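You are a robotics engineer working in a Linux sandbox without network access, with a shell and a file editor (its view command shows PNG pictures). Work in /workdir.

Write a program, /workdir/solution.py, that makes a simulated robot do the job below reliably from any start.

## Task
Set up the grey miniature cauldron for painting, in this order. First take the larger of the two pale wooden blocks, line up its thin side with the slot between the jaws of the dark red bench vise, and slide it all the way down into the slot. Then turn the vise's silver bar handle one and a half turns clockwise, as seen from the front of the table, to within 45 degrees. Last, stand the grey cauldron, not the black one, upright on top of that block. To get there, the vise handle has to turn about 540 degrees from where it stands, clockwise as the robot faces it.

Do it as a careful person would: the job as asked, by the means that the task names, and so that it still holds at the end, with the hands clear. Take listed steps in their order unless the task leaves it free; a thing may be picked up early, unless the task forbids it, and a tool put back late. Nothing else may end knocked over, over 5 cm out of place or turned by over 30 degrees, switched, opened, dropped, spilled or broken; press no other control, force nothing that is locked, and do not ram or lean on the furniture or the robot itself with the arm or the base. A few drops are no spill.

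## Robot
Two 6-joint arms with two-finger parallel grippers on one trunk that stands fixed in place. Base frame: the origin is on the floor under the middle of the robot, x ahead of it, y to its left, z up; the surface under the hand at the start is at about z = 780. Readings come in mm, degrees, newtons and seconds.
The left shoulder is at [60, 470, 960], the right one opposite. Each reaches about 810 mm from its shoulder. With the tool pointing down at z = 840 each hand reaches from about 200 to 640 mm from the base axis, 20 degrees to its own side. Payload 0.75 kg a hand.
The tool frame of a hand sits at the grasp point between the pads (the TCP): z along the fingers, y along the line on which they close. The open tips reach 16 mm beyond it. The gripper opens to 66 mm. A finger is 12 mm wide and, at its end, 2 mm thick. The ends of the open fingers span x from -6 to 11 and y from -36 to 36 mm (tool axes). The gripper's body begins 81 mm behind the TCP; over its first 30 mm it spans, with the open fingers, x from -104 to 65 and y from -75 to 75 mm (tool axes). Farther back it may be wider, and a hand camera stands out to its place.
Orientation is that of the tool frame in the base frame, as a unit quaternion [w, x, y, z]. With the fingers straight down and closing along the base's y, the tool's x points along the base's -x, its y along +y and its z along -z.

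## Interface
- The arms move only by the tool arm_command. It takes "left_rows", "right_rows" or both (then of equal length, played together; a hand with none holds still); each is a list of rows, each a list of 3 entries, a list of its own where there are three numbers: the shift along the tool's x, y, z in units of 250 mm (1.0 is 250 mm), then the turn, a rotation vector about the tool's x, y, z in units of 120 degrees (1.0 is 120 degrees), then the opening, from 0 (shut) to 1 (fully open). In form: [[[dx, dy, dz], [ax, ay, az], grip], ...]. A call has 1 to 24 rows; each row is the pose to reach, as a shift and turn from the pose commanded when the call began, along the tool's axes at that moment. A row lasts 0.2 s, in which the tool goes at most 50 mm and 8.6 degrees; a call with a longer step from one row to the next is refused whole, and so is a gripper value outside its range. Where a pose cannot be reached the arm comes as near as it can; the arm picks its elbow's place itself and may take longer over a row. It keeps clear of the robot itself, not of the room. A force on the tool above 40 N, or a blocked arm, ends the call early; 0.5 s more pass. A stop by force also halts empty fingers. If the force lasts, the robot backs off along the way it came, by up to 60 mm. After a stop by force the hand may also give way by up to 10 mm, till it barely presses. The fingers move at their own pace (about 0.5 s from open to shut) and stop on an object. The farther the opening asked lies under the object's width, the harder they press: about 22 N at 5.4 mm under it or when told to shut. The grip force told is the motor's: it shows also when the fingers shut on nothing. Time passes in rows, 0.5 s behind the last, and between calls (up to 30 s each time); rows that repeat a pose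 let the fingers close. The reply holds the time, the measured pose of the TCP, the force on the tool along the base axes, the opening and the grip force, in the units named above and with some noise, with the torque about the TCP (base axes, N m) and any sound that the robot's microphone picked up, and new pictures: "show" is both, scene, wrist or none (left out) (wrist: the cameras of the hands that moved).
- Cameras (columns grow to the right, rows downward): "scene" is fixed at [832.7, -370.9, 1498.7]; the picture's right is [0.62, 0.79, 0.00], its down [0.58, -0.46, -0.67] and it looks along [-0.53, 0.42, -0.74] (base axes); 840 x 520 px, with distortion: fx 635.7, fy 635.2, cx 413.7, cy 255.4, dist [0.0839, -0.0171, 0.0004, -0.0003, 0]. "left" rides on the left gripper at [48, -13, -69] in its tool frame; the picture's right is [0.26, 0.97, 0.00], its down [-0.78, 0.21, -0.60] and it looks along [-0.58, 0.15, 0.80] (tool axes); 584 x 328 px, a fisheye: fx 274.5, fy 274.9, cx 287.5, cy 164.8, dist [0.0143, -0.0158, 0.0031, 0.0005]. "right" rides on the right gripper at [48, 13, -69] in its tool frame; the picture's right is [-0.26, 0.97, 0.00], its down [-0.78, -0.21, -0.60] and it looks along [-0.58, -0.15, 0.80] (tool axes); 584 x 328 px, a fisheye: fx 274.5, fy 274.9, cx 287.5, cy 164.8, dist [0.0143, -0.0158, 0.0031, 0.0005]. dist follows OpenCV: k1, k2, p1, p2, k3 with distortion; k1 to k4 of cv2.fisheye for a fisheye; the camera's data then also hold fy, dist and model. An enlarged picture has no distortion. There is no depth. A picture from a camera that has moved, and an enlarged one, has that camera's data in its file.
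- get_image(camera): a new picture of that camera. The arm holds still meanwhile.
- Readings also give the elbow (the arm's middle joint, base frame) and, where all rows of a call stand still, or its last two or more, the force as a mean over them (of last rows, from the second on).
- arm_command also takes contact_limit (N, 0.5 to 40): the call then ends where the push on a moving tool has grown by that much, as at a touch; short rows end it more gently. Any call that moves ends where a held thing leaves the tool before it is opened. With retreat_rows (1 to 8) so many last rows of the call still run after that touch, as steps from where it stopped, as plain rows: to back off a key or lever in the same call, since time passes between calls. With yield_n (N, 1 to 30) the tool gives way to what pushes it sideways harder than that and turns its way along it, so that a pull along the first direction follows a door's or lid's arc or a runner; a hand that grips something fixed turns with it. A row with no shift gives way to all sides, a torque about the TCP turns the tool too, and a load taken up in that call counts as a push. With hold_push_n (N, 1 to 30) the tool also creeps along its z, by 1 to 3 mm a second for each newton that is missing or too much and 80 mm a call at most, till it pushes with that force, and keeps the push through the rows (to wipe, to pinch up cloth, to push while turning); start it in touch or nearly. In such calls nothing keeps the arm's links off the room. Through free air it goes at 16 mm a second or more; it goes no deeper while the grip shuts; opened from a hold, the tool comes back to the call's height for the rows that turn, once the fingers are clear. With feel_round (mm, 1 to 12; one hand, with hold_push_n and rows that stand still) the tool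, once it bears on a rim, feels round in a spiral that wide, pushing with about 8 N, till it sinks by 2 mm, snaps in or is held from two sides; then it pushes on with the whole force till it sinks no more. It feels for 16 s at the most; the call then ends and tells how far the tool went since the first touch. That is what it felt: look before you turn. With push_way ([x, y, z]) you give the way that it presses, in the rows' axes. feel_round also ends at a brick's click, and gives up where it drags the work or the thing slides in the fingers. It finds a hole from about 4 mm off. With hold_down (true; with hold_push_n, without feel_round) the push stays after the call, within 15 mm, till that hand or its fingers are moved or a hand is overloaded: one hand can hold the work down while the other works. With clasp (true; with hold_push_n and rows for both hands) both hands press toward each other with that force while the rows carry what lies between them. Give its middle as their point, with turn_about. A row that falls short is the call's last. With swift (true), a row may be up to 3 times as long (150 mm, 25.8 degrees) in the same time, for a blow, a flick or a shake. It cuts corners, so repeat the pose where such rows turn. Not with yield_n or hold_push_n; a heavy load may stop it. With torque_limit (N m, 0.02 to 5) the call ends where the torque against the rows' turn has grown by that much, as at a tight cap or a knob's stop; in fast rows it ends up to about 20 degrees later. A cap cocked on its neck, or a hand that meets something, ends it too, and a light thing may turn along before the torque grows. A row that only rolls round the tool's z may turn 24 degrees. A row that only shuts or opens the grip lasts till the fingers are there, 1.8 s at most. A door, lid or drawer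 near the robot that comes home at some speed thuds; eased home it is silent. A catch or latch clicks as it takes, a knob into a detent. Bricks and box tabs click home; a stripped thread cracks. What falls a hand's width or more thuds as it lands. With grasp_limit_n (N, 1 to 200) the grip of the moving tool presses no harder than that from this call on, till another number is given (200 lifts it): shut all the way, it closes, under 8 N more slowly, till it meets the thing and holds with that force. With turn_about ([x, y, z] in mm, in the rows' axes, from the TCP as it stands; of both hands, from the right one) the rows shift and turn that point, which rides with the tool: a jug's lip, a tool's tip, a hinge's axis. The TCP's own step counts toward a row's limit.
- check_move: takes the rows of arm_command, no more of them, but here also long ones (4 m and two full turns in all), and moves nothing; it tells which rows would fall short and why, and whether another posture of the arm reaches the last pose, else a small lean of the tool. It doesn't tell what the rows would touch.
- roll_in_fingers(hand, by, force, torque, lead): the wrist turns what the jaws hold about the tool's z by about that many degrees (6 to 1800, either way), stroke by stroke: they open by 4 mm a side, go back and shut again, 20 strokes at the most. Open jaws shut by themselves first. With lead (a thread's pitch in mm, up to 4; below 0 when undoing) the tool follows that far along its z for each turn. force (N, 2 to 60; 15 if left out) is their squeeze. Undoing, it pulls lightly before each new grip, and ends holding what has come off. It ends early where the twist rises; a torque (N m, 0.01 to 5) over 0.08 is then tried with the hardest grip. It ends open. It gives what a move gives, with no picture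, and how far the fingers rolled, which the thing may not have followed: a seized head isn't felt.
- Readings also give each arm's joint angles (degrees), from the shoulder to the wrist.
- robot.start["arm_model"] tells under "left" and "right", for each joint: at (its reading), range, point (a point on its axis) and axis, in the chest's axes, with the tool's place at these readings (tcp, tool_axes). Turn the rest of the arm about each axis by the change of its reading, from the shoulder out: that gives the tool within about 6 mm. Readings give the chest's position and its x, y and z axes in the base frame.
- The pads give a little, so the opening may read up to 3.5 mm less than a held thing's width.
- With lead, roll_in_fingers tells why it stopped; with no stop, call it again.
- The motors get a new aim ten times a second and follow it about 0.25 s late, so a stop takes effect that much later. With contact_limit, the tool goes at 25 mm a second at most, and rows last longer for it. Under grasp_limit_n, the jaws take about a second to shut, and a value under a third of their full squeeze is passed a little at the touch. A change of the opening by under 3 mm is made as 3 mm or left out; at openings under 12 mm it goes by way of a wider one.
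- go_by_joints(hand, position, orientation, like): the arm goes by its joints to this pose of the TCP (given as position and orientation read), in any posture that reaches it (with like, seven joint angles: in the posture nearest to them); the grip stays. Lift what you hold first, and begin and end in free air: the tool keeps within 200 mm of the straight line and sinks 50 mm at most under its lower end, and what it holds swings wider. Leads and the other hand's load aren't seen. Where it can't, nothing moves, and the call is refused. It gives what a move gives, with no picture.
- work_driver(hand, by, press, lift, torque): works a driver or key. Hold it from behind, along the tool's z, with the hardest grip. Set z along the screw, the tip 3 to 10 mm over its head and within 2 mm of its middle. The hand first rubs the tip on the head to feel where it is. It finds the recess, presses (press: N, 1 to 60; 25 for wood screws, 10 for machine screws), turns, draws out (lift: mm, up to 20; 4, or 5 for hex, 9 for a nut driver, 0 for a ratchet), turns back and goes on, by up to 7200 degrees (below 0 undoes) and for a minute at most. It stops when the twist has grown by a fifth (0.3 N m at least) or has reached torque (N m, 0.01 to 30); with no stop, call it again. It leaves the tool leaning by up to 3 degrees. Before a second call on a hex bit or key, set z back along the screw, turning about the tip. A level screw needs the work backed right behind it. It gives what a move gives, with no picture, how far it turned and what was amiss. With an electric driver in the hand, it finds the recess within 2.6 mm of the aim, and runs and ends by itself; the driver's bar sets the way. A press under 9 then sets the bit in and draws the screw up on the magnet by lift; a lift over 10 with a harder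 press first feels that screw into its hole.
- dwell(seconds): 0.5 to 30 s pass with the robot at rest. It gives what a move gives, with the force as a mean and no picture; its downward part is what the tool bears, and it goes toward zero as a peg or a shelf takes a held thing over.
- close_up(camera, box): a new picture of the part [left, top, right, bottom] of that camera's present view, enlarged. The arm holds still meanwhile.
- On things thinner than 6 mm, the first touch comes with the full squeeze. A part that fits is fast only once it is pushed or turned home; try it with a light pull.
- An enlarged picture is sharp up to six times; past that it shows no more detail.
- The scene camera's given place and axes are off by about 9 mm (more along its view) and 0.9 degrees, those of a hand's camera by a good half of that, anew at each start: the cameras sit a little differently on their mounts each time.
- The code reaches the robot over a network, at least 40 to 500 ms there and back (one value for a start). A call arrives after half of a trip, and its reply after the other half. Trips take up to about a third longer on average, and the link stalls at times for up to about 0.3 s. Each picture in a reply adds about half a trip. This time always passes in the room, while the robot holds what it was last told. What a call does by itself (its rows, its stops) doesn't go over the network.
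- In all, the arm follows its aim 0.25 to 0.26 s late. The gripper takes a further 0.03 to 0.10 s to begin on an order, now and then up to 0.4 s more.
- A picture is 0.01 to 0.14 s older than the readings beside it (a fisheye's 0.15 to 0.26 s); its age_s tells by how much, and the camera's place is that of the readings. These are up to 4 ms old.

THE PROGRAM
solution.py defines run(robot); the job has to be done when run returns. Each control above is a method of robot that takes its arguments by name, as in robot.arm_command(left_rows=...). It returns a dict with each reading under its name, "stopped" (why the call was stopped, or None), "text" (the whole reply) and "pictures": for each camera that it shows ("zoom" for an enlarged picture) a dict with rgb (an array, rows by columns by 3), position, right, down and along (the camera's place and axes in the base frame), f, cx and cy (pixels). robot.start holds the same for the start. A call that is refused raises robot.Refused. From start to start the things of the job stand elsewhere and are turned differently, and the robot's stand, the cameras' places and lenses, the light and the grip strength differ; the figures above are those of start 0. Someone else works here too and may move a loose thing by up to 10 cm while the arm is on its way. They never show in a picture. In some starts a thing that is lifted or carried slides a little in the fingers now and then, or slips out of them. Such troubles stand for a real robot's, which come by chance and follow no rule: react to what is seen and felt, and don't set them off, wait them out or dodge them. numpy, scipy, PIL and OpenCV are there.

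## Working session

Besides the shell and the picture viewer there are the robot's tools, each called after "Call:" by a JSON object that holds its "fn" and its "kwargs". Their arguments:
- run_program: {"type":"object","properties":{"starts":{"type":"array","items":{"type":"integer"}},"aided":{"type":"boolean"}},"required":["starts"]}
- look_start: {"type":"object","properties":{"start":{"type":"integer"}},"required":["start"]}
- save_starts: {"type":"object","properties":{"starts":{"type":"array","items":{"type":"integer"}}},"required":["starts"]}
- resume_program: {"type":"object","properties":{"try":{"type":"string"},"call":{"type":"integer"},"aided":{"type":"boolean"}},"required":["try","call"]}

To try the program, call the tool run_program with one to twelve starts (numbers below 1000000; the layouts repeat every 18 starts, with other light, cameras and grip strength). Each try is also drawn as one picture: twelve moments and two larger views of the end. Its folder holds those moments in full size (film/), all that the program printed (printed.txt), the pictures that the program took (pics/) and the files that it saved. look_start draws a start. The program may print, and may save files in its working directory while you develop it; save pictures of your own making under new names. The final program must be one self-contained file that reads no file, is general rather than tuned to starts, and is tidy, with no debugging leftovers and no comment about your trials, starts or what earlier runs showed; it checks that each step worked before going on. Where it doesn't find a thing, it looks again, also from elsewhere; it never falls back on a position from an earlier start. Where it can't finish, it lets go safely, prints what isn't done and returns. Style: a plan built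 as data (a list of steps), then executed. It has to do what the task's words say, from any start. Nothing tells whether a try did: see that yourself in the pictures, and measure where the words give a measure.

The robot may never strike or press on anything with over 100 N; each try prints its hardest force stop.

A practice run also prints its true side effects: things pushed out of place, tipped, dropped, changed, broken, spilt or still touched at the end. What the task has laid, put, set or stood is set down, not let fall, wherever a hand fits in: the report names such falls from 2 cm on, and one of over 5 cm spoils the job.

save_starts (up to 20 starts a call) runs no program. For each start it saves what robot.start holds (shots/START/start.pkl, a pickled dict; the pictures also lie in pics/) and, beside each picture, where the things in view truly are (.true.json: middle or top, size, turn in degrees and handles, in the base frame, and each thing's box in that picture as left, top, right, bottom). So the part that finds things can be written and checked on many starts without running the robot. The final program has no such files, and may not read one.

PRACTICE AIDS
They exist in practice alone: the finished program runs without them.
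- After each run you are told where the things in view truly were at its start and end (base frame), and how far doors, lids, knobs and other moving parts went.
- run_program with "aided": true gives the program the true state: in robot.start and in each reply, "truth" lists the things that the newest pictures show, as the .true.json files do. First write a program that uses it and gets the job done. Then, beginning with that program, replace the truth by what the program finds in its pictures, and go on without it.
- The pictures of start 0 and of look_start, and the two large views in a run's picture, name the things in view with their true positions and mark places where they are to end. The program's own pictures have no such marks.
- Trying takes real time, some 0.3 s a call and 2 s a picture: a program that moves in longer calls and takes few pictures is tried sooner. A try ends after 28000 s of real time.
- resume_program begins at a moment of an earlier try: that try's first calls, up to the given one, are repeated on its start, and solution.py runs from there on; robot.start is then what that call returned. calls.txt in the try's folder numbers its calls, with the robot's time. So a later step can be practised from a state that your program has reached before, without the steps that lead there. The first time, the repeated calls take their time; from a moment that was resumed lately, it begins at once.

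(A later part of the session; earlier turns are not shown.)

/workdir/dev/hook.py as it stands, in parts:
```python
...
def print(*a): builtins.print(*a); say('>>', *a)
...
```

```bash
cd /workdir && sed -n 800,1160p solution.py
```

```text
            reply = self.robot.close_up(camera=hand.side, box=[int(v) for v in np.r_[middle - half, middle + half]])
            picture = reply['pictures']['zoom']
        hand.crept(picture['position'] - (hand.read @ lens.mount)[:3, 3])
        self.world.drift()
        return View(picture, hand.side, hand.read, self.balances[hand.side])

    def sees(self, view, name):
        """Measure a thing in a view. True if it is about where it was expected."""
        return self.world.measure(view, name) >= GOOD_MATCH[name]

    def look(self, hand, *names):
        """Measure these things in a new picture. True if the last one is about where it was expected."""
        view = self.picture(hand)
        return [self.sees(view, name) for name in names][-1]

    def clearance(self, hand, poses, gap=None, without=(), over=itertools.repeat(0)):
        """A row for each pose: how far the hand and its load are from heights `over` the table and from each thing."""
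        world = self.world
        held = [name for name in world.held_by(hand.side) if name not in without]
        own = gripper(hand.gap if gap is None else gap) + world.parts(held, world.pose(hand.side))
        things = [world.parts([n]) for n in [*self.hands, *world.places] if n not in (hand.side, *held, *without)]
        points, corners = skin(own), [np.vstack([part.points for part in thing]) for thing in things]
        table = world.pose('vise')[2, 3] if 'vise' in world.places else TABLE
        rooms = []
        for T, height in zip(poses, over):
            placed, back = apply(T, points), inv(T)
            rooms.append([placed[:, 2].min() - table - height]
                         + [nearest(apply(back, its), own, nearest(placed, thing, WAY_ROOM + 2))
                            for thing, its in zip(things, corners)])
        return np.array(rooms)

    def postures(self, hand, stops, step):
        """True joint angles on straight lines through the stops, or by the joints where a line won't do."""
        chain = hand.chain
        path = [hand.joints + self.world.state[self.world.slots[hand.side]]]
        for stop in stops:
            begin = chain.tool(path[-1])
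            by = change(begin, stop)
            count = int(max(np.linalg.norm(by[:3]) / step, np.linalg.norm(by[3:]) / 6)) + 1
            leg = [path[-1]]
            for k in range(count):
                joints = chain.solve(blend(begin, stop, (k + 1) / count), leg[-1])
                if not chain.allows(joints) or joints[4] < 6 or np.abs(joints - leg[-1]).max() > 18:
                    end = chain.posture(stop)
                    if end is None:
                        return None
                    leg = list(np.linspace(leg[0], end, max(count, int(np.abs(end - leg[0]).max() / 6)) + 2))
                    break
                leg.append(joints)
            path += leg[1:]
        return path[1:]

    def move(self, hand, stops, step=8.0, free=True):
        """Go through the stops at `step` mm a row. Returns False if the arm can't or was stopped."""
        path = self.postures(hand, stops, step)
        done = path is not None and hand.follow(np.array(path) - self.world.state[self.world.slots[hand.side]], free)
        if self.has_dropped(hand):
            raise Trouble('the load has slipped out of the fingers')
        return done

    def has_dropped(self, hand):
        lost = self.world.held_by(hand.side) if hand.gap < EMPTY_GAP else []
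        for name in lost:
            self.forget(name)
        return bool(lost)

    def knows(self, name):
        return name in self.world.places

    def forget(self, name):
        """Give up the belief of where a thing is; the search for it will begin there."""
        if self.knows(name):
            self.last_seen[name] = self.world.within(name, 'vise')[:2, 3]
            del self.world.places[name]

    def is_at(self, hand, goal, within):
        off = change(self.world.pose(hand.side), goal)
        return np.linalg.norm(off[:3]) <= within and np.linalg.norm(off[3:]) <= max(1.5, within / 3)

    def settle(self, hand, goal, within):
        for _ in range(2):
            if not self.is_at(hand, goal, within):
                self.move(hand, [goal])

    def route(self, hand, goal):
        """Stops that lead to the goal over any loose thing, and near a known one only at an end that is near it."""
        here = self.world.pose(hand.side)
        ends, at_ends = np.array([here[:3, 3], goal[:3, 3]]), self.clearance(hand, [here, goal]) - 1.5
        options = []
        for height in [None] + [ends[:, 2].min() + extra for extra in (20, 35, 50, 70, 100, 140, 190)]:
            stops = [goal] if height is None else [raised(T, max(0, height - T[2, 3])) for T in (here, goal)] + [goal]
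            path = self.postures(hand, stops, 12)
            if path is not None:
                poses = np.array([hand.chain.tool(joints) for joints in path])
                over = [min(LOOSE_HEIGHT, apart(T, here), apart(T, goal)) for T in poses]
                away = np.linalg.norm(poses[:, None, :3, 3] - ends, axis=2, keepdims=True)
                wanted = np.minimum(WAY_ROOM, (at_ends + np.maximum(0, away - 15) / 4).min(1))
                rooms = self.clearance(hand, poses, over=over)
                if np.all(rooms >= wanted):
                    return stops
                if rooms.min() >= min(2, at_ends.min()):
                    options.append((np.max(wanted - rooms), stops))
        if not options:
            raise Trouble('there is no clear way for the arm')
        return min(options, key=lambda option: option[0])[1]

    def travel(self, hand, goal, within=3.0):
        if self.is_at(hand, goal, within) and abs(hand.opening - hand.asked) < .01:
            return
        for _ in range(3):
            if self.move(hand, self.route(hand, goal), 25):
                return self.settle(hand, goal, within)
            self.back_off(hand)
        raise Trouble('the arm keeps being stopped on its way')

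    def back_off(self, hand, by=45.0):
        """Draw the hand back along its fingers, or lift it if that leaves more room."""
        here = self.world.pose(hand.side)
        ways = [here @ pose(-by * Z), raised(here, by)]
        ways = [T for T in ways if self.postures(hand, [T], 12) is not None]
        if ways:
            way = max(ways, key=lambda T: min(5, self.clearance(hand, [blend(here, T, .3), T]).min()))
            if not self.move(hand, [way], 10, free=False):
                self.move(hand, [way], 5, free=False)

    def cost(self, hand, poses, gap, without=()):
        """How awkward or tight these poses are; infinite if one is out of reach or the first is blocked."""
        postures = [hand.chain.posture(T) for T in poses]
        if any(joints is None for joints in postures):
            return np.inf
        room = self.clearance(hand, poses[:1], gap, without).min()
        return np.inf if room < 0 else max(map(hand.chain.strain, postures)) + (max(0, 8 - room) / 3) ** 2

    def face(self, hand, point, distance):
        """Bring a hand to where its camera has this point just below the fingertips. False if it can't."""
        camera = self.lenses[hand.side].mount[:3, 3]
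        sight = camera + distance * unit(np.array([15, 0, 10]) - camera)
        poses = [aimed(point, lean) @ pose(-sight) for lean in (10, 25, 40)]
        costs = [self.cost(hand, [T], Hand.WIDEST) + k / 2 for k, T in enumerate(poses)]
        if np.isfinite(min(costs)):
            hand.opening = 1.0
            self.travel(hand, poses[np.argmin(costs)], 15)
        return np.isfinite(min(costs))


# ---------------------------------------------------------------- how the things lie, are held and are set down

def with_tip_at(place, lean, heading=0.0, tip=FINGERTIP):
    return aimed(place, lean, heading) @ pose(-np.asarray(tip))


def resting(parts, tilt, yaw):
    """A shape lying on the plane z = 0, tilted about its y and then turned about the vertical."""
    T = pose(turn=Z * yaw) @ pose(turn=Y * tilt)
    return raised(T, -min(part.points[:, 2].min() - part.rounding for part in moved(parts, T)))


class Load(NamedTuple):
    stances: list   # its usual poses on a level face
    tumbles: list   # its poses after a fall
    grasps: list    # tool poses in its frame, the best first
    steep: list     # more of them, to get it out of a tight place
    gaps: tuple     # the least and the most opening of a good hold
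    parked: list    # its poses when it is put aside
    goals: list     # its poses in the frame of its seat
    heights: tuple  # over the goal, where it is looked at on the way down
    slack: tuple    # how far it may be off the goal along x and y


def block_grasps(tip, leans):
    return [S @ with_tip_at(tip, lean) for lean in leans for S in BLOCK_TURNS]


def neck_grasps(leans):
    return [with_tip_at(Z * RIM_HEIGHT, lean, heading + half, (2.7, 0, 8.5))
            for lean in leans for heading in range(40, 141, 20) for half in (0, 180)]


BLOCK_TURNS = [pose(turn=X * a) @ pose(turn=Z * b) for a in (0, 90, 180, 270) for b in (0, 180)]
OFF_MIDDLE = FOOT_RADIUS / 4  # centres the triangle of the cauldron's feet on the block's narrow top
LOADS = {
    'block': Load(
        stances=[resting(BLOCK, tilt, yaw) for tilt, span in ((0, 180), (90, 90)) for yaw in range(0, span, 15)],
        tumbles=[resting(BLOCK, tilt, yaw) for tilt in (25, 65) for yaw in range(0, 360, 20)],
        grasps=block_grasps((5, 0, 10), (45, 50, 40, 55, 60)),
        steep=block_grasps((4, 0, 2), (15, 75, 0, 90, 30, 60)),
        gaps=(35, 43),
        parked=[resting(BLOCK, tilt, 0) @ S for tilt in (0, 90) for S in BLOCK_TURNS],
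        goals=[raised(S, BLOCK_HALF[2]) for S in BLOCK_TURNS],
        heights=(52, 39, 24, 5),
        slack=(4, 8)),
    'cauldron': Load(
        stances=[resting(POT, 0, 0)],
        tumbles=[resting(POT, tilt, yaw) for tilt in (20, 38, 65, 98) for yaw in range(0, 360, 24)],
        grasps=neck_grasps((45, 35, 25, 60, 75)),
        steep=neck_grasps((15, 0)),
        gaps=(43, 58),
        parked=[resting(POT, 0, yaw) for yaw in range(0, 360, 45)],
        goals=[pose((-(-1) ** k * OFF_MIDDLE, 0, POT_HALF), Z * 60 * k) for k in range(6)],
        heights=(26, 13),
        slack=(.9, 5.2))}

# Rows of the bar's angle, clockwise from upright, and of the y and z, from the hub, of the fingers that push it.
STROKE = np.array([(-80, 49, 22), (-48, 36, 24), (-30, 28, 29), (0, 10, 31), (30, -6, 30), (60, -18, 22),
                   (90, -25, 9), (120, -26, -6), (145, -24, -18)], float)
TURN, TURN_SLACK = 540.0, 16.0
BAR_STANDS = [aimed((-170, 0, 80), 42), aimed((-180, 0, 120), 30), aimed((-205, 0, 105), 42)]


def pushing(angle, way):
    """The shut fingers, in the frame of the jaw, that have pushed the bar to this angle; way -1 mirrors it."""
    y, z = (np.interp(angle, STROKE[:, 0], column) for column in STROKE.T[1:])
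    return with_tip_at(HUB + (0, way * y, z), 36, 0, FINGERTIP - 9 * Z)


# ---------------------------------------------------------------- finding the things

LIKELY_MATCH, SURE_MATCH, FINE_MATCH = .36, .42, .55
SURVEYS = [dict(left=130, right=-130), dict(left=230, right=-30), dict(left=30, right=-230), dict(left=330, right=-330)]
SPOTS = [(-220, -20), (-220, 110), (-220, -150), (-90, 110), (-90, -110), (0, 0), (40, 130), (40, -130), (-220, 250),
         (-220, -280), (-60, 250), (-60, -250)]


class Match(NamedTuple):
    quality: float = 0.0
    world: World = None


def try_out(world, view, name):
    """Match a thing in a trial belief. Flat wood has some of a block's edges too, so a block must look solid."""
    quality = world.measure(view, name)
    return Match(quality * world.solidity(view, name) if name == 'block' else quality, world)


def best_of(*matches):
    return max(matches, key=lambda match: match.quality)


class Finder(Cell):
    """The worker is the hand on the vise's side; the watcher looks at the slot from the other side."""

    def __init__(self, robot):
        super().__init__(robot)
        self.worker = self.watcher = None
        self.homes, self.misses = {}, {name: [] for name in LOADS}

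    def search(self, view, name, stances, parent, cells, spread, avoid=()):
        """The best match of a thing in a view, with the belief that goes with it."""
        best = Match()
        for T in self.world.candidates(view, SHAPES[name] + (JAW if name == 'vise' else []), stances, parent, cells, 6):
            trial = self.world.copy()
            trial.put(name, T, parent, spread)
            if trial.exposed(view, name) > .55 and all(np.linalg.norm(T[:3, 3] - place) > 15 for place in avoid):
                best = best_of(best, try_out(trial, view, name))
        return best

    def calibrate(self, hand):
        """Learn a camera's colour cast from the table, and its true place on the hand from the fingers."""
        self.balances[hand.side] *= white_balance(self.picture(hand), hand.read)
        view, best = self.picture(hand), Match()
        for depth in (0, -9, 9):
            trial = self.world.copy()
            trial.state[trial.slots[hand.side + ' camera']][:3] += view.mount[:3, 2] * depth
            best = best_of(best, Match(round(trial.measure(view, hand.side), 1), trial))
        if best.quality >= GOOD_MATCH[hand.side]:
            self.world = best.world
        return view

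    def spot_vise(self, view, cells):
        stances = [pose((0, 0, TABLE + dz), Z * yaw) for yaw in range(-56, 60, 7) for dz in (-15, 15)]
        return self.search(view, 'vise', stances, 'base', cells, (25, 25, 14, .3, .3, 12))

    def find_vise(self):
        """Survey the table with both hands, and make sure of what looks like the vise from close by."""
        cells = grid(np.arange(450, 801, CELL), np.arange(-400, 401, CELL), (0,))
        for survey in SURVEYS:
            for hand in sorted(self.hands.values(), key=lambda h: h.outward * (h.read[1, 3] - survey[h.side])):
                hand.jump(hand.chain.posture(aimed((350, survey[hand.side], 1000), 5)))
            views = [self.calibrate(hand) for hand in self.hands.values()]
            blank, found = self.world, best_of(*[self.spot_vise(view, cells) for view in views])
            if found.quality < LIKELY_MATCH:
                continue
            self.world, T = found.world, found.world.pose('vise')
            worker, watcher = sorted(self.hands.values(), key=lambda hand: -hand.outward * T[1, 3])
            self.retire(watcher)
            self.face(worker, apply(T, HUB), 260)
            view = self.picture(worker)
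            self.world.loosen('vise', (6, 6, 6, 0, 0, 2))
            found, self.world = Match(self.world.measure(view, 'vise'), self.world), blank
            if found.quality < FINE_MATCH:
                found = best_of(found, self.spot_vise(view, [T[:3, 3] * (1, 1, 0)]))
            if found.quality >= SURE_MATCH:
                self.world, self.worker, self.watcher = found.world, worker, watcher
                return
        raise Trouble('the vise is not to be seen')

    def pick_out(self, view, name, cells, enough, avoid=()):
        """Search a view for a loose thing as it usually stands; short of `enough`, also tumbled or up on the vise."""
        load = LOADS[name]
        found = self.search(view, name, load.stances, 'vise', cells, (12, 12, 1, .5, .5, 10), avoid)
        if found.quality >= enough:
            return found
        perches = [cell + Z * z for cell in cells if np.linalg.norm(cell) < 70 for z in (SLOT_FLOOR, JAW_TOP + 4)]
        fallen = self.search(view, name, load.stances + load.tumbles, 'vise', [*cells, *perches],
                             (12, 12, 5, 10, 10, 10), avoid)
        return fallen if fallen.quality > found.quality + .04 else found

    def find(self, name):
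        """Look for a loose thing, first where it was seen last, and make sure of it from close by."""
        self.retire(self.watcher)
        spots, span = SPOTS, np.arange(-125, 126, CELL)
        rejected = [a for a, b in itertools.combinations(self.misses[name], 2) if np.linalg.norm(a - b) < 20]
        last = self.world.within(name, 'vise')[:2, 3] if self.knows(name) else self.last_seen.get(name)
        if last is not None:
            spots = sorted([last, *SPOTS], key=lambda spot: np.linalg.norm(spot - last))
        for x, y in spots:
            faced = self.face(self.worker, apply(self.world.pose('vise'), (x, y, 20)), 260)
            self.world.places.pop(name, None)
            if faced:
                view = self.picture(self.worker)
                self.sees(view, 'vise')
                found = self.pick_out(view, name, grid(span + x, span + y, (0,)), SURE_MATCH, rejected)
                if found.quality >= LIKELY_MATCH:
                    self.world = found.world
                    rejected.append(self.world.within(name, 'vise')[:3, 3])
                    if self.inspect(name):
                        self.homes.setdefault(name, self.world.within(name, 'vise')[:3, 3] * (1, 1, 0))
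                        return True
        self.world.places.pop(name, None)
        self.misses[name].clear()
        return False

    def inspect(self, name):
        """Check a find in an enlarged picture from close by, and settle how it lies."""
        self.face(self.worker, self.world.pose(name)[:3, 3], 215)
        self.look(self.worker, 'vise')
        view = self.picture(self.worker, self.world.pose(name)[:3, 3], 110)
        trial = self.world.copy()
        trial.loosen(name, (3, 3, 0, 0, 0, 3))
        found = try_out(trial, view, name)
        if found.quality < FINE_MATCH:
            cell = self.world.within(name, 'vise')[:3, 3] * (1, 1, 0)
            del self.world.places[name]
            other = self.pick_out(view, name, [cell], FINE_MATCH)
            found = other if other.quality > found.quality + .04 else found
        self.world = found.world
        if name == 'cauldron' and found.quality >= LIKELY_MATCH:
            self.world.spin(view, name, POT_MARKS, Z, range(0, 360, 4))
            return self.world.measure(view, name) >= SURE_MATCH and self.is_grey(view)
        return found.quality >= LIKELY_MATCH

    def is_grey(self, view):
        """Whether the cauldron's rim is too light, against what lies around it, to be black."""
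        T = inv(self.world.camera(view, self.world.state)) @ self.world.pose('cauldron')
        rim, ground = (np.median(sample(view.rgb, view.pixels(apply(T, ring))[None]))
                       for ring in (RIM, RIM * (1.8, 1.8, 0)))
        return rim > .42 * ground

    def retire(self, hand):
        self.travel(hand, aimed((350, 310 * hand.outward, 1010), 5), 30)
```

```bash
cd /workdir && sed -n 1160,1492p solution.py
```

```text
    def watch(self):
        side = self.watcher.outward
        self.travel(self.watcher, self.world.pose('vise') @ aimed((-81, side * 165, 140), 40, -side * 65), 20)

    def side_view(self):
        """The watcher's picture of the slot and of what is in and over it."""
        view = self.picture(self.watcher, apply(self.world.pose('vise'), (-10, 0, 80)), 170)
        self.sees(view, 'vise')
        return view


# ---------------------------------------------------------------- the job

class Job(Finder):
    def __init__(self, robot):
        super().__init__(robot)
        self.turned, self.pushed, self.bar = 0.0, 0.0, None
        self.origins, self.placed = {}, set()

    def goals(self, name):
        """The poses in which a thing may end: the block on the slot's floor, the cauldron on the block."""
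        seat = raised(self.world.pose('vise'), SLOT_FLOOR)
        if name == 'cauldron':
            block = min((self.world.pose('block') @ S for S in BLOCK_TURNS),
                        key=lambda T: np.linalg.norm(change(seat, T)[3:]))
            seat = pose(apply(block, Z * BLOCK_HALF[2]), Z * yaw_of(block))
        return [seat @ goal for goal in LOADS[name].goals]

    def nearest_goal(self, name):
        return min(self.goals(name), key=lambda goal: np.linalg.norm(change(goal, self.world.pose(name))[3:]))

    def miss(self, name):
        """A thing's shift and turn from the goal that it is turned most like, in the vise's axes."""
        T, goal = self.world.pose(name), self.nearest_goal(name)
        return (np.array([T[:3, 3] - goal[:3, 3], turn_of(T @ inv(goal))]) @ self.world.pose('vise')[:3, :3]).ravel()

    def best_goal(self, name, goals, grasp, joints):
        """The cost of the best goal for a thing held by this grasp, coming from this posture, and that goal."""
        load, hand, options = LOADS[name], self.worker, []
        for goal in goals:
            poses, cost = [goal @ grasp, raised(goal, load.heights[0]) @ grasp], np.inf
            if poses[0][2, 2] < 0:
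                cost = self.cost(hand, poses, np.mean(load.gaps), (name,))
            if np.isfinite(cost):
                cost += np.abs(hand.chain.posture(poses[0]) - joints).max() / 40
            options.append((cost, goal))
        return min(options, key=lambda option: option[0])

    def best_grasp(self, name, goals, grasps):
        """The grasp that is best for taking a thing where it lies and for bringing it to a goal, or None."""
        hand, best = self.worker, (np.inf, None)
        for rank, grasp in enumerate(grasps):
            T, cost = self.world.pose(name) @ grasp, 2 * rank / len(grasps)
            cost += self.cost(hand, [T, T @ pose(-45 * Z)], Hand.WIDEST) if T[2, 2] < 0 else np.inf
            if cost < best[0]:
                cost += self.best_goal(name, goals, grasp, hand.chain.posture(T))[0]
                best = min(best, (cost, grasp), key=lambda option: option[0])
        return best[1]

    def take(self, name, grasp):
        hand, world = self.worker, self.world
        if grasp is None:
            self.misses[name].append(world.within(name, 'vise')[:3, 3])
            raise Trouble('there is no room to take hold of the %s' % name)
        hand.opening = 1.0
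        self.travel(hand, world.pose(name) @ grasp @ pose(-45 * Z))
        for back, step in ((14, 8), (0, 4)):
            world.loosen(name, (3, 3, 0, 0, 0, 3))
            if not self.look(hand, 'vise', name):
                self.misses[name].append(world.within(name, 'vise')[:3, 3])
                raise Trouble('the %s is no longer where it was' % name)
            if not self.move(hand, [world.pose(name) @ grasp @ pose(-back * Z)], step):
                raise Trouble('the fingers have met something')
        self.settle(hand, world.pose(name) @ grasp, 1.5)
        hand.open_to(0)
        least, most = LOADS[name].gaps
        if not least <= hand.gap <= most:
            raise Trouble('the fingers have not got a good hold of the %s' % name)
        self.origins[name] = world.within(name, 'vise')
        world.hand_over(name, hand.side, (3, 2, 3, 3, 5, 3))
        self.move(hand, [raised(world.pose(hand.side), 20)])
        if not self.sees_held(name):
            raise Trouble('the %s is not to be seen in the fingers' % name)

    def sees_held(self, name):
        """Measure the held thing in the fingers, in which it may have slid."""
        view, seen = self.picture(self.worker), False
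        for slide in (1, 3):
            if not seen:
                self.world.loosen(name, slide * np.array([2, .5, 2, 1, 4, 1]))
                seen = self.sees(view, name)
        self.sees(view, 'vise')
        return seen

    def examine(self, name, first=False):
        """Measure the held thing and its seat with both cameras."""
        seen = self.sees_held(name)
        view = self.side_view()
        if name == 'cauldron':
            if not self.sees(view, 'block') and first:
                self.placed.clear()
                raise Trouble('the block is not to be seen in the slot')
            if first:
                self.sees(view, name)
                self.world.spin(view, name, POT_MARKS, Z, grid((0, 180), range(-27, 30, 3)).sum(1), UNDERSIDE)
        if not (self.sees(view, name) or seen):
            raise Trouble('the %s is not to be seen in the fingers' % name)

    def tool_for(self, name, goal):
        return goal @ self.world.within(self.worker.side, name)

    def ease(self, name, height):
        """Inch the held thing to the middle of its seat and down to this height over it."""
        hand, world = self.worker, self.world
        lever = np.radians(np.cross(Z, world.pose(name)[:3, 3] - hand.chain.points[0])) @ world.pose('vise')[:3, 0]
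        spare = self.miss(name)[2] - height + 8
        for _ in range(14):
            off = self.miss(name)
            if abs(off[0]) > .6 * LOADS[name].slack[0]:
                hand.inch(swing=np.clip(-off[0] / lever, -.25, .25))
            elif off[2] > height and spare > 0:
                sink = min(off[2] - height + 1.5, 4)
                spare -= sink
                hand.inch(sink=sink)
            else:
                return

    def lower(self, name, aside):
        """Bring the held thing down in stages, looking after each. False if it strays or doesn't get there."""
        load = LOADS[name]
        for height in load.heights[1:]:
            self.move(self.worker, [self.tool_for(name, pose(aside + Z * height) @ self.nearest_goal(name))], 4)
            self.examine(name)
            if self.miss(name)[2] > height + 7:
                return False
        for height in (5, 1, 1, 1, 1):
            self.ease(name, height)
            self.examine(name)
            off = self.miss(name)
            if off[2] > height + 4 or abs(off[1]) > load.slack[1] or np.abs(off[3:]).max() > 5:
                return False
            if off[2] < 1.5 and abs(off[0]) <= load.slack[0]:
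                return True
        return False

    def lay(self, name):
        """Lower the held thing to a goal and let go. A new attempt allows for how the last one has drifted."""
        hand, top, aside = self.worker, LOADS[name].heights[0], np.zeros(3)
        for attempt in range(5):
            cost, goal = self.best_goal(name, self.goals(name), self.world.within(hand.side, name), hand.joints)
            if not np.isfinite(cost):
                break
            if attempt:
                self.move(hand, [raised(self.world.pose(hand.side), top - self.miss(name)[2])], free=False)
            self.travel(hand, self.tool_for(name, raised(goal, top)), 5)
            self.watch()
            self.examine(name, first=True)
            if self.lower(name, aside):
                return self.release(name)
            aside = aside - self.world.pose('vise')[:3, 1] * np.clip(self.miss(name)[1] / 2, -3, 3)
        raise Trouble('the %s does not get to its place' % name)

    def release(self, name):
        self.world.hand_over(name, 'vise', (1, 1, 1, 1, 1, 2))
        self.worker.open_to(self.worker.gap + 14)
        self.back_off(self.worker, 50)

    def set_down(self, name, T):
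        self.travel(self.worker, self.tool_for(name, raised(T, 20)))
        self.move(self.worker, [self.tool_for(name, raised(T, -2))], 4, free=False)
        self.release(name)

    def park(self, name):
        """Put a thing where one of the loose things has first stood, as far as can be from the rest."""
        load, hand, world = LOADS[name], self.worker, self.world
        rest = np.array([HUB] + [world.within(other, 'vise')[:3, 3] for other in LOADS if other != name])
        home = max(self.homes.values(), key=lambda spot: np.linalg.norm(rest - spot, axis=1).min())
        goals = [world.pose('vise') @ pose(home) @ T for T in load.parked]
        self.take(name, self.best_grasp(name, goals, load.steep + load.grasps))
        self.set_down(name, self.best_goal(name, goals, world.within(hand.side, name), hand.joints)[1])

    def fetch(self, name):
        """Find a thing and bring it to its goal; if it lies too awkwardly for that, by way of a free place."""
        for _ in range(2):
            if not self.find(name):
                raise Trouble('the %s is not to be seen' % name)
            if self.is_placed(name):
                return
            grasp = self.best_grasp(name, self.goals(name), LOADS[name].grasps)
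            if grasp is not None:
                self.take(name, grasp)
                return self.lay(name)
            self.park(name)

    def is_placed(self, name):
        """Whether the two cameras, with the hand out of the way, have found the thing at its goal."""
        if name not in self.placed and self.knows(name) and np.linalg.norm(self.miss(name)[:3]) < 25:
            self.face(self.worker, self.world.pose(name)[:3, 3], 215)
            self.watch()
            self.world.loosen(name, (2, 2, 1.5, 4, 4, 3))
            self.look(self.worker, 'vise')
            views = self.side_view(), self.picture(self.worker, self.world.pose(name)[:3, 3], 110)
            quality = max(self.world.measure(view, name) for view in views)
            if quality >= SURE_MATCH and np.all(np.abs(self.miss(name)[:5]) < (7, 13, 3, 6, 6)):
                self.placed.add(name)
        return name in self.placed

    def sees_bar(self, stand):
        hand, world = self.worker, self.world
        hand.opening = 1.0
        self.travel(hand, world.pose('vise') @ stand, 8)
        view = self.picture(hand)
        world.put('handle', pose(HUB), 'jaw', (.7, .2, .2, 1, .2, .2))
        if not self.sees(view, 'vise'):
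            return False
        world.spin(view, 'handle', HANDLE, X, range(0, 180, 3))
        return self.sees(view, 'handle')

    def read_bar(self):
        """Read the bar from in front and count on how far it has turned. False if it isn't to be seen.

        The bar looks the same after half a turn; of those angles, the one within the last push counts.
        """
        if self.worker is None or not any(self.sees_bar(stand) for stand in BAR_STANDS):
            return False
        before, self.bar = self.bar, turn_of(self.world.within('handle', 'jaw'))[0] + 90
        if before is not None:
            self.turned += self.pushed / 2 + wrap(self.bar - before - self.pushed / 2, 180)
        self.pushed = 0.0
        self.world.places['jaw'] = 'vise', pose(X * JAW_TRAVEL * self.turned)
        return True

    def stroke(self):
        """Push one end of the bar round with the shut fingers, and read it anew. The jaw may shift the block."""
        hand, world = self.worker, self.world
        way = math.copysign(1, TURN - self.turned)
        begin = wrap(way * self.bar - 42, 180) + 42
        push = min(STROKE[-1, 0] - begin, 125, abs(TURN - self.turned))
        arc = [world.pose('jaw') @ pushing(a, way) for a in np.linspace(begin - 32, begin + push, int(push / 12) + 4)]
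        hand.opening = 0.0
        self.travel(hand, arc[0] @ pose(-35 * Z), 3)
        self.pushed = way * push
        world.loosen('block', (1, .2, 0, 0, 0, .7))
        done = self.move(hand, arc + arc[-1:] * 2, 7, free=False)
        self.move(hand, [world.pose(hand.side) @ pose(-35 * Z)], 10, free=False)
        world.put('handle', pose(HUB, X * (way * (begin + push) - 90)), 'jaw', np.zeros(6))
        if not self.read_bar():
            raise Trouble('the handle is not to be seen')
        if not done:
            raise Trouble('the hand has been stopped at the handle')

    def turn_handle(self):
        """Move the cauldron if it is in the way of the strokes, then stroke until the count is full."""
        arc = [self.world.pose('jaw') @ pushing(angle, 1) for angle in STROKE[:, 0]]
        others = 'vise', 'jaw', 'handle', 'block'
        if self.find('cauldron') and self.clearance(self.worker, arc, 0.0, others).min() < 4:
            self.park('cauldron')
        for _ in range(14):
            if not self.is_turned():
                self.stroke()

    def is_turned(self):
        return abs(self.turned - TURN) <= TURN_SLACK

    def clear_hands(self):
        for hand in sorted(self.hands.values(), key=lambda hand: hand is not self.worker):
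            self.retire(hand)

    def hands_are_clear(self):
        return all(np.linalg.norm(self.world.within(side, 'vise')[:3, 3]) > 300 for side in self.hands)

    def let_go(self):
        """Set down whatever is held, where it was taken from, and draw the open hand back."""
        hand = self.worker
        if hand is None:
            return
        hand.note(self.robot.dwell(seconds=1))
        self.has_dropped(hand)
        for name in self.world.held_by(hand.side):
            return self.set_down(name, self.world.pose('vise') @ self.origins[name])
        hand.open_to(Hand.WIDEST)
        self.back_off(hand)


# ---------------------------------------------------------------- the plan

class Step(NamedTuple):
    words: str
    do: Callable
    is_done: Callable
    things: tuple = ()


PLAN = [Step('find the vise and its handle', Job.find_vise, Job.read_bar),
        Step('find the grey cauldron', Job.find, Job.knows, ('cauldron',)),
        Step('slide the block down into the slot', Job.fetch, Job.is_placed, ('block',)),
        Step('turn the handle one and a half turns clockwise', Job.turn_handle, Job.is_turned),
        Step('stand the grey cauldron on the block', Job.fetch, Job.is_placed, ('cauldron',)),
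        Step('take the hands clear', Job.clear_hands, Job.hands_are_clear)]
MOST_SETBACKS, MOST_REPEATS = 9, 4


def execute(job, plan, done):
    """Do each step that its check finds undone, and check it again before going on."""
    for step in plan:
        done.discard(step)
        if not step.is_done(job, *step.things):
            step.do(job, *step.things)
            if not step.is_done(job, *step.things):
                raise Trouble('the check after "%s" has failed' % step.words)
        done.add(step)


def run(robot):
    """Work through the plan. After a setback, let go and check the steps again from the top."""
    faults = Trouble, robot.Refused, np.linalg.LinAlgError
    job, done, setbacks = Job(robot), set(), []
    while len(setbacks) < MOST_SETBACKS and all(setbacks.count(words) < MOST_REPEATS for words in setbacks):
        try:
            if setbacks:
                job.let_go()
            execute(job, PLAN, done)
            print('Done. The handle has turned %.0f degrees.' % job.turned)
            return
        except faults as fault:
            setbacks.append(str(fault))
            print('Setback: %s.' % fault)
    with contextlib.suppress(*faults):
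        job.let_go()
    with contextlib.suppress(*faults):
        execute(job, PLAN[-1:], done)
    print('Not done: %s.' % '; '.join(step.words for step in PLAN if step not in done))
```

```bash
cd /workdir && grep -nE "open\(|import os|pickle|truth|imwrite|debug" solution.py; python3 -c "import ast;ast.parse(open('solution.py').read());print('ok')"; md5sum solution.py; cp solution.py tmp/solution_final.py
```

```text
ok
a598ad97666c24b5e1ea46cdc696c1e8  solution.py
```

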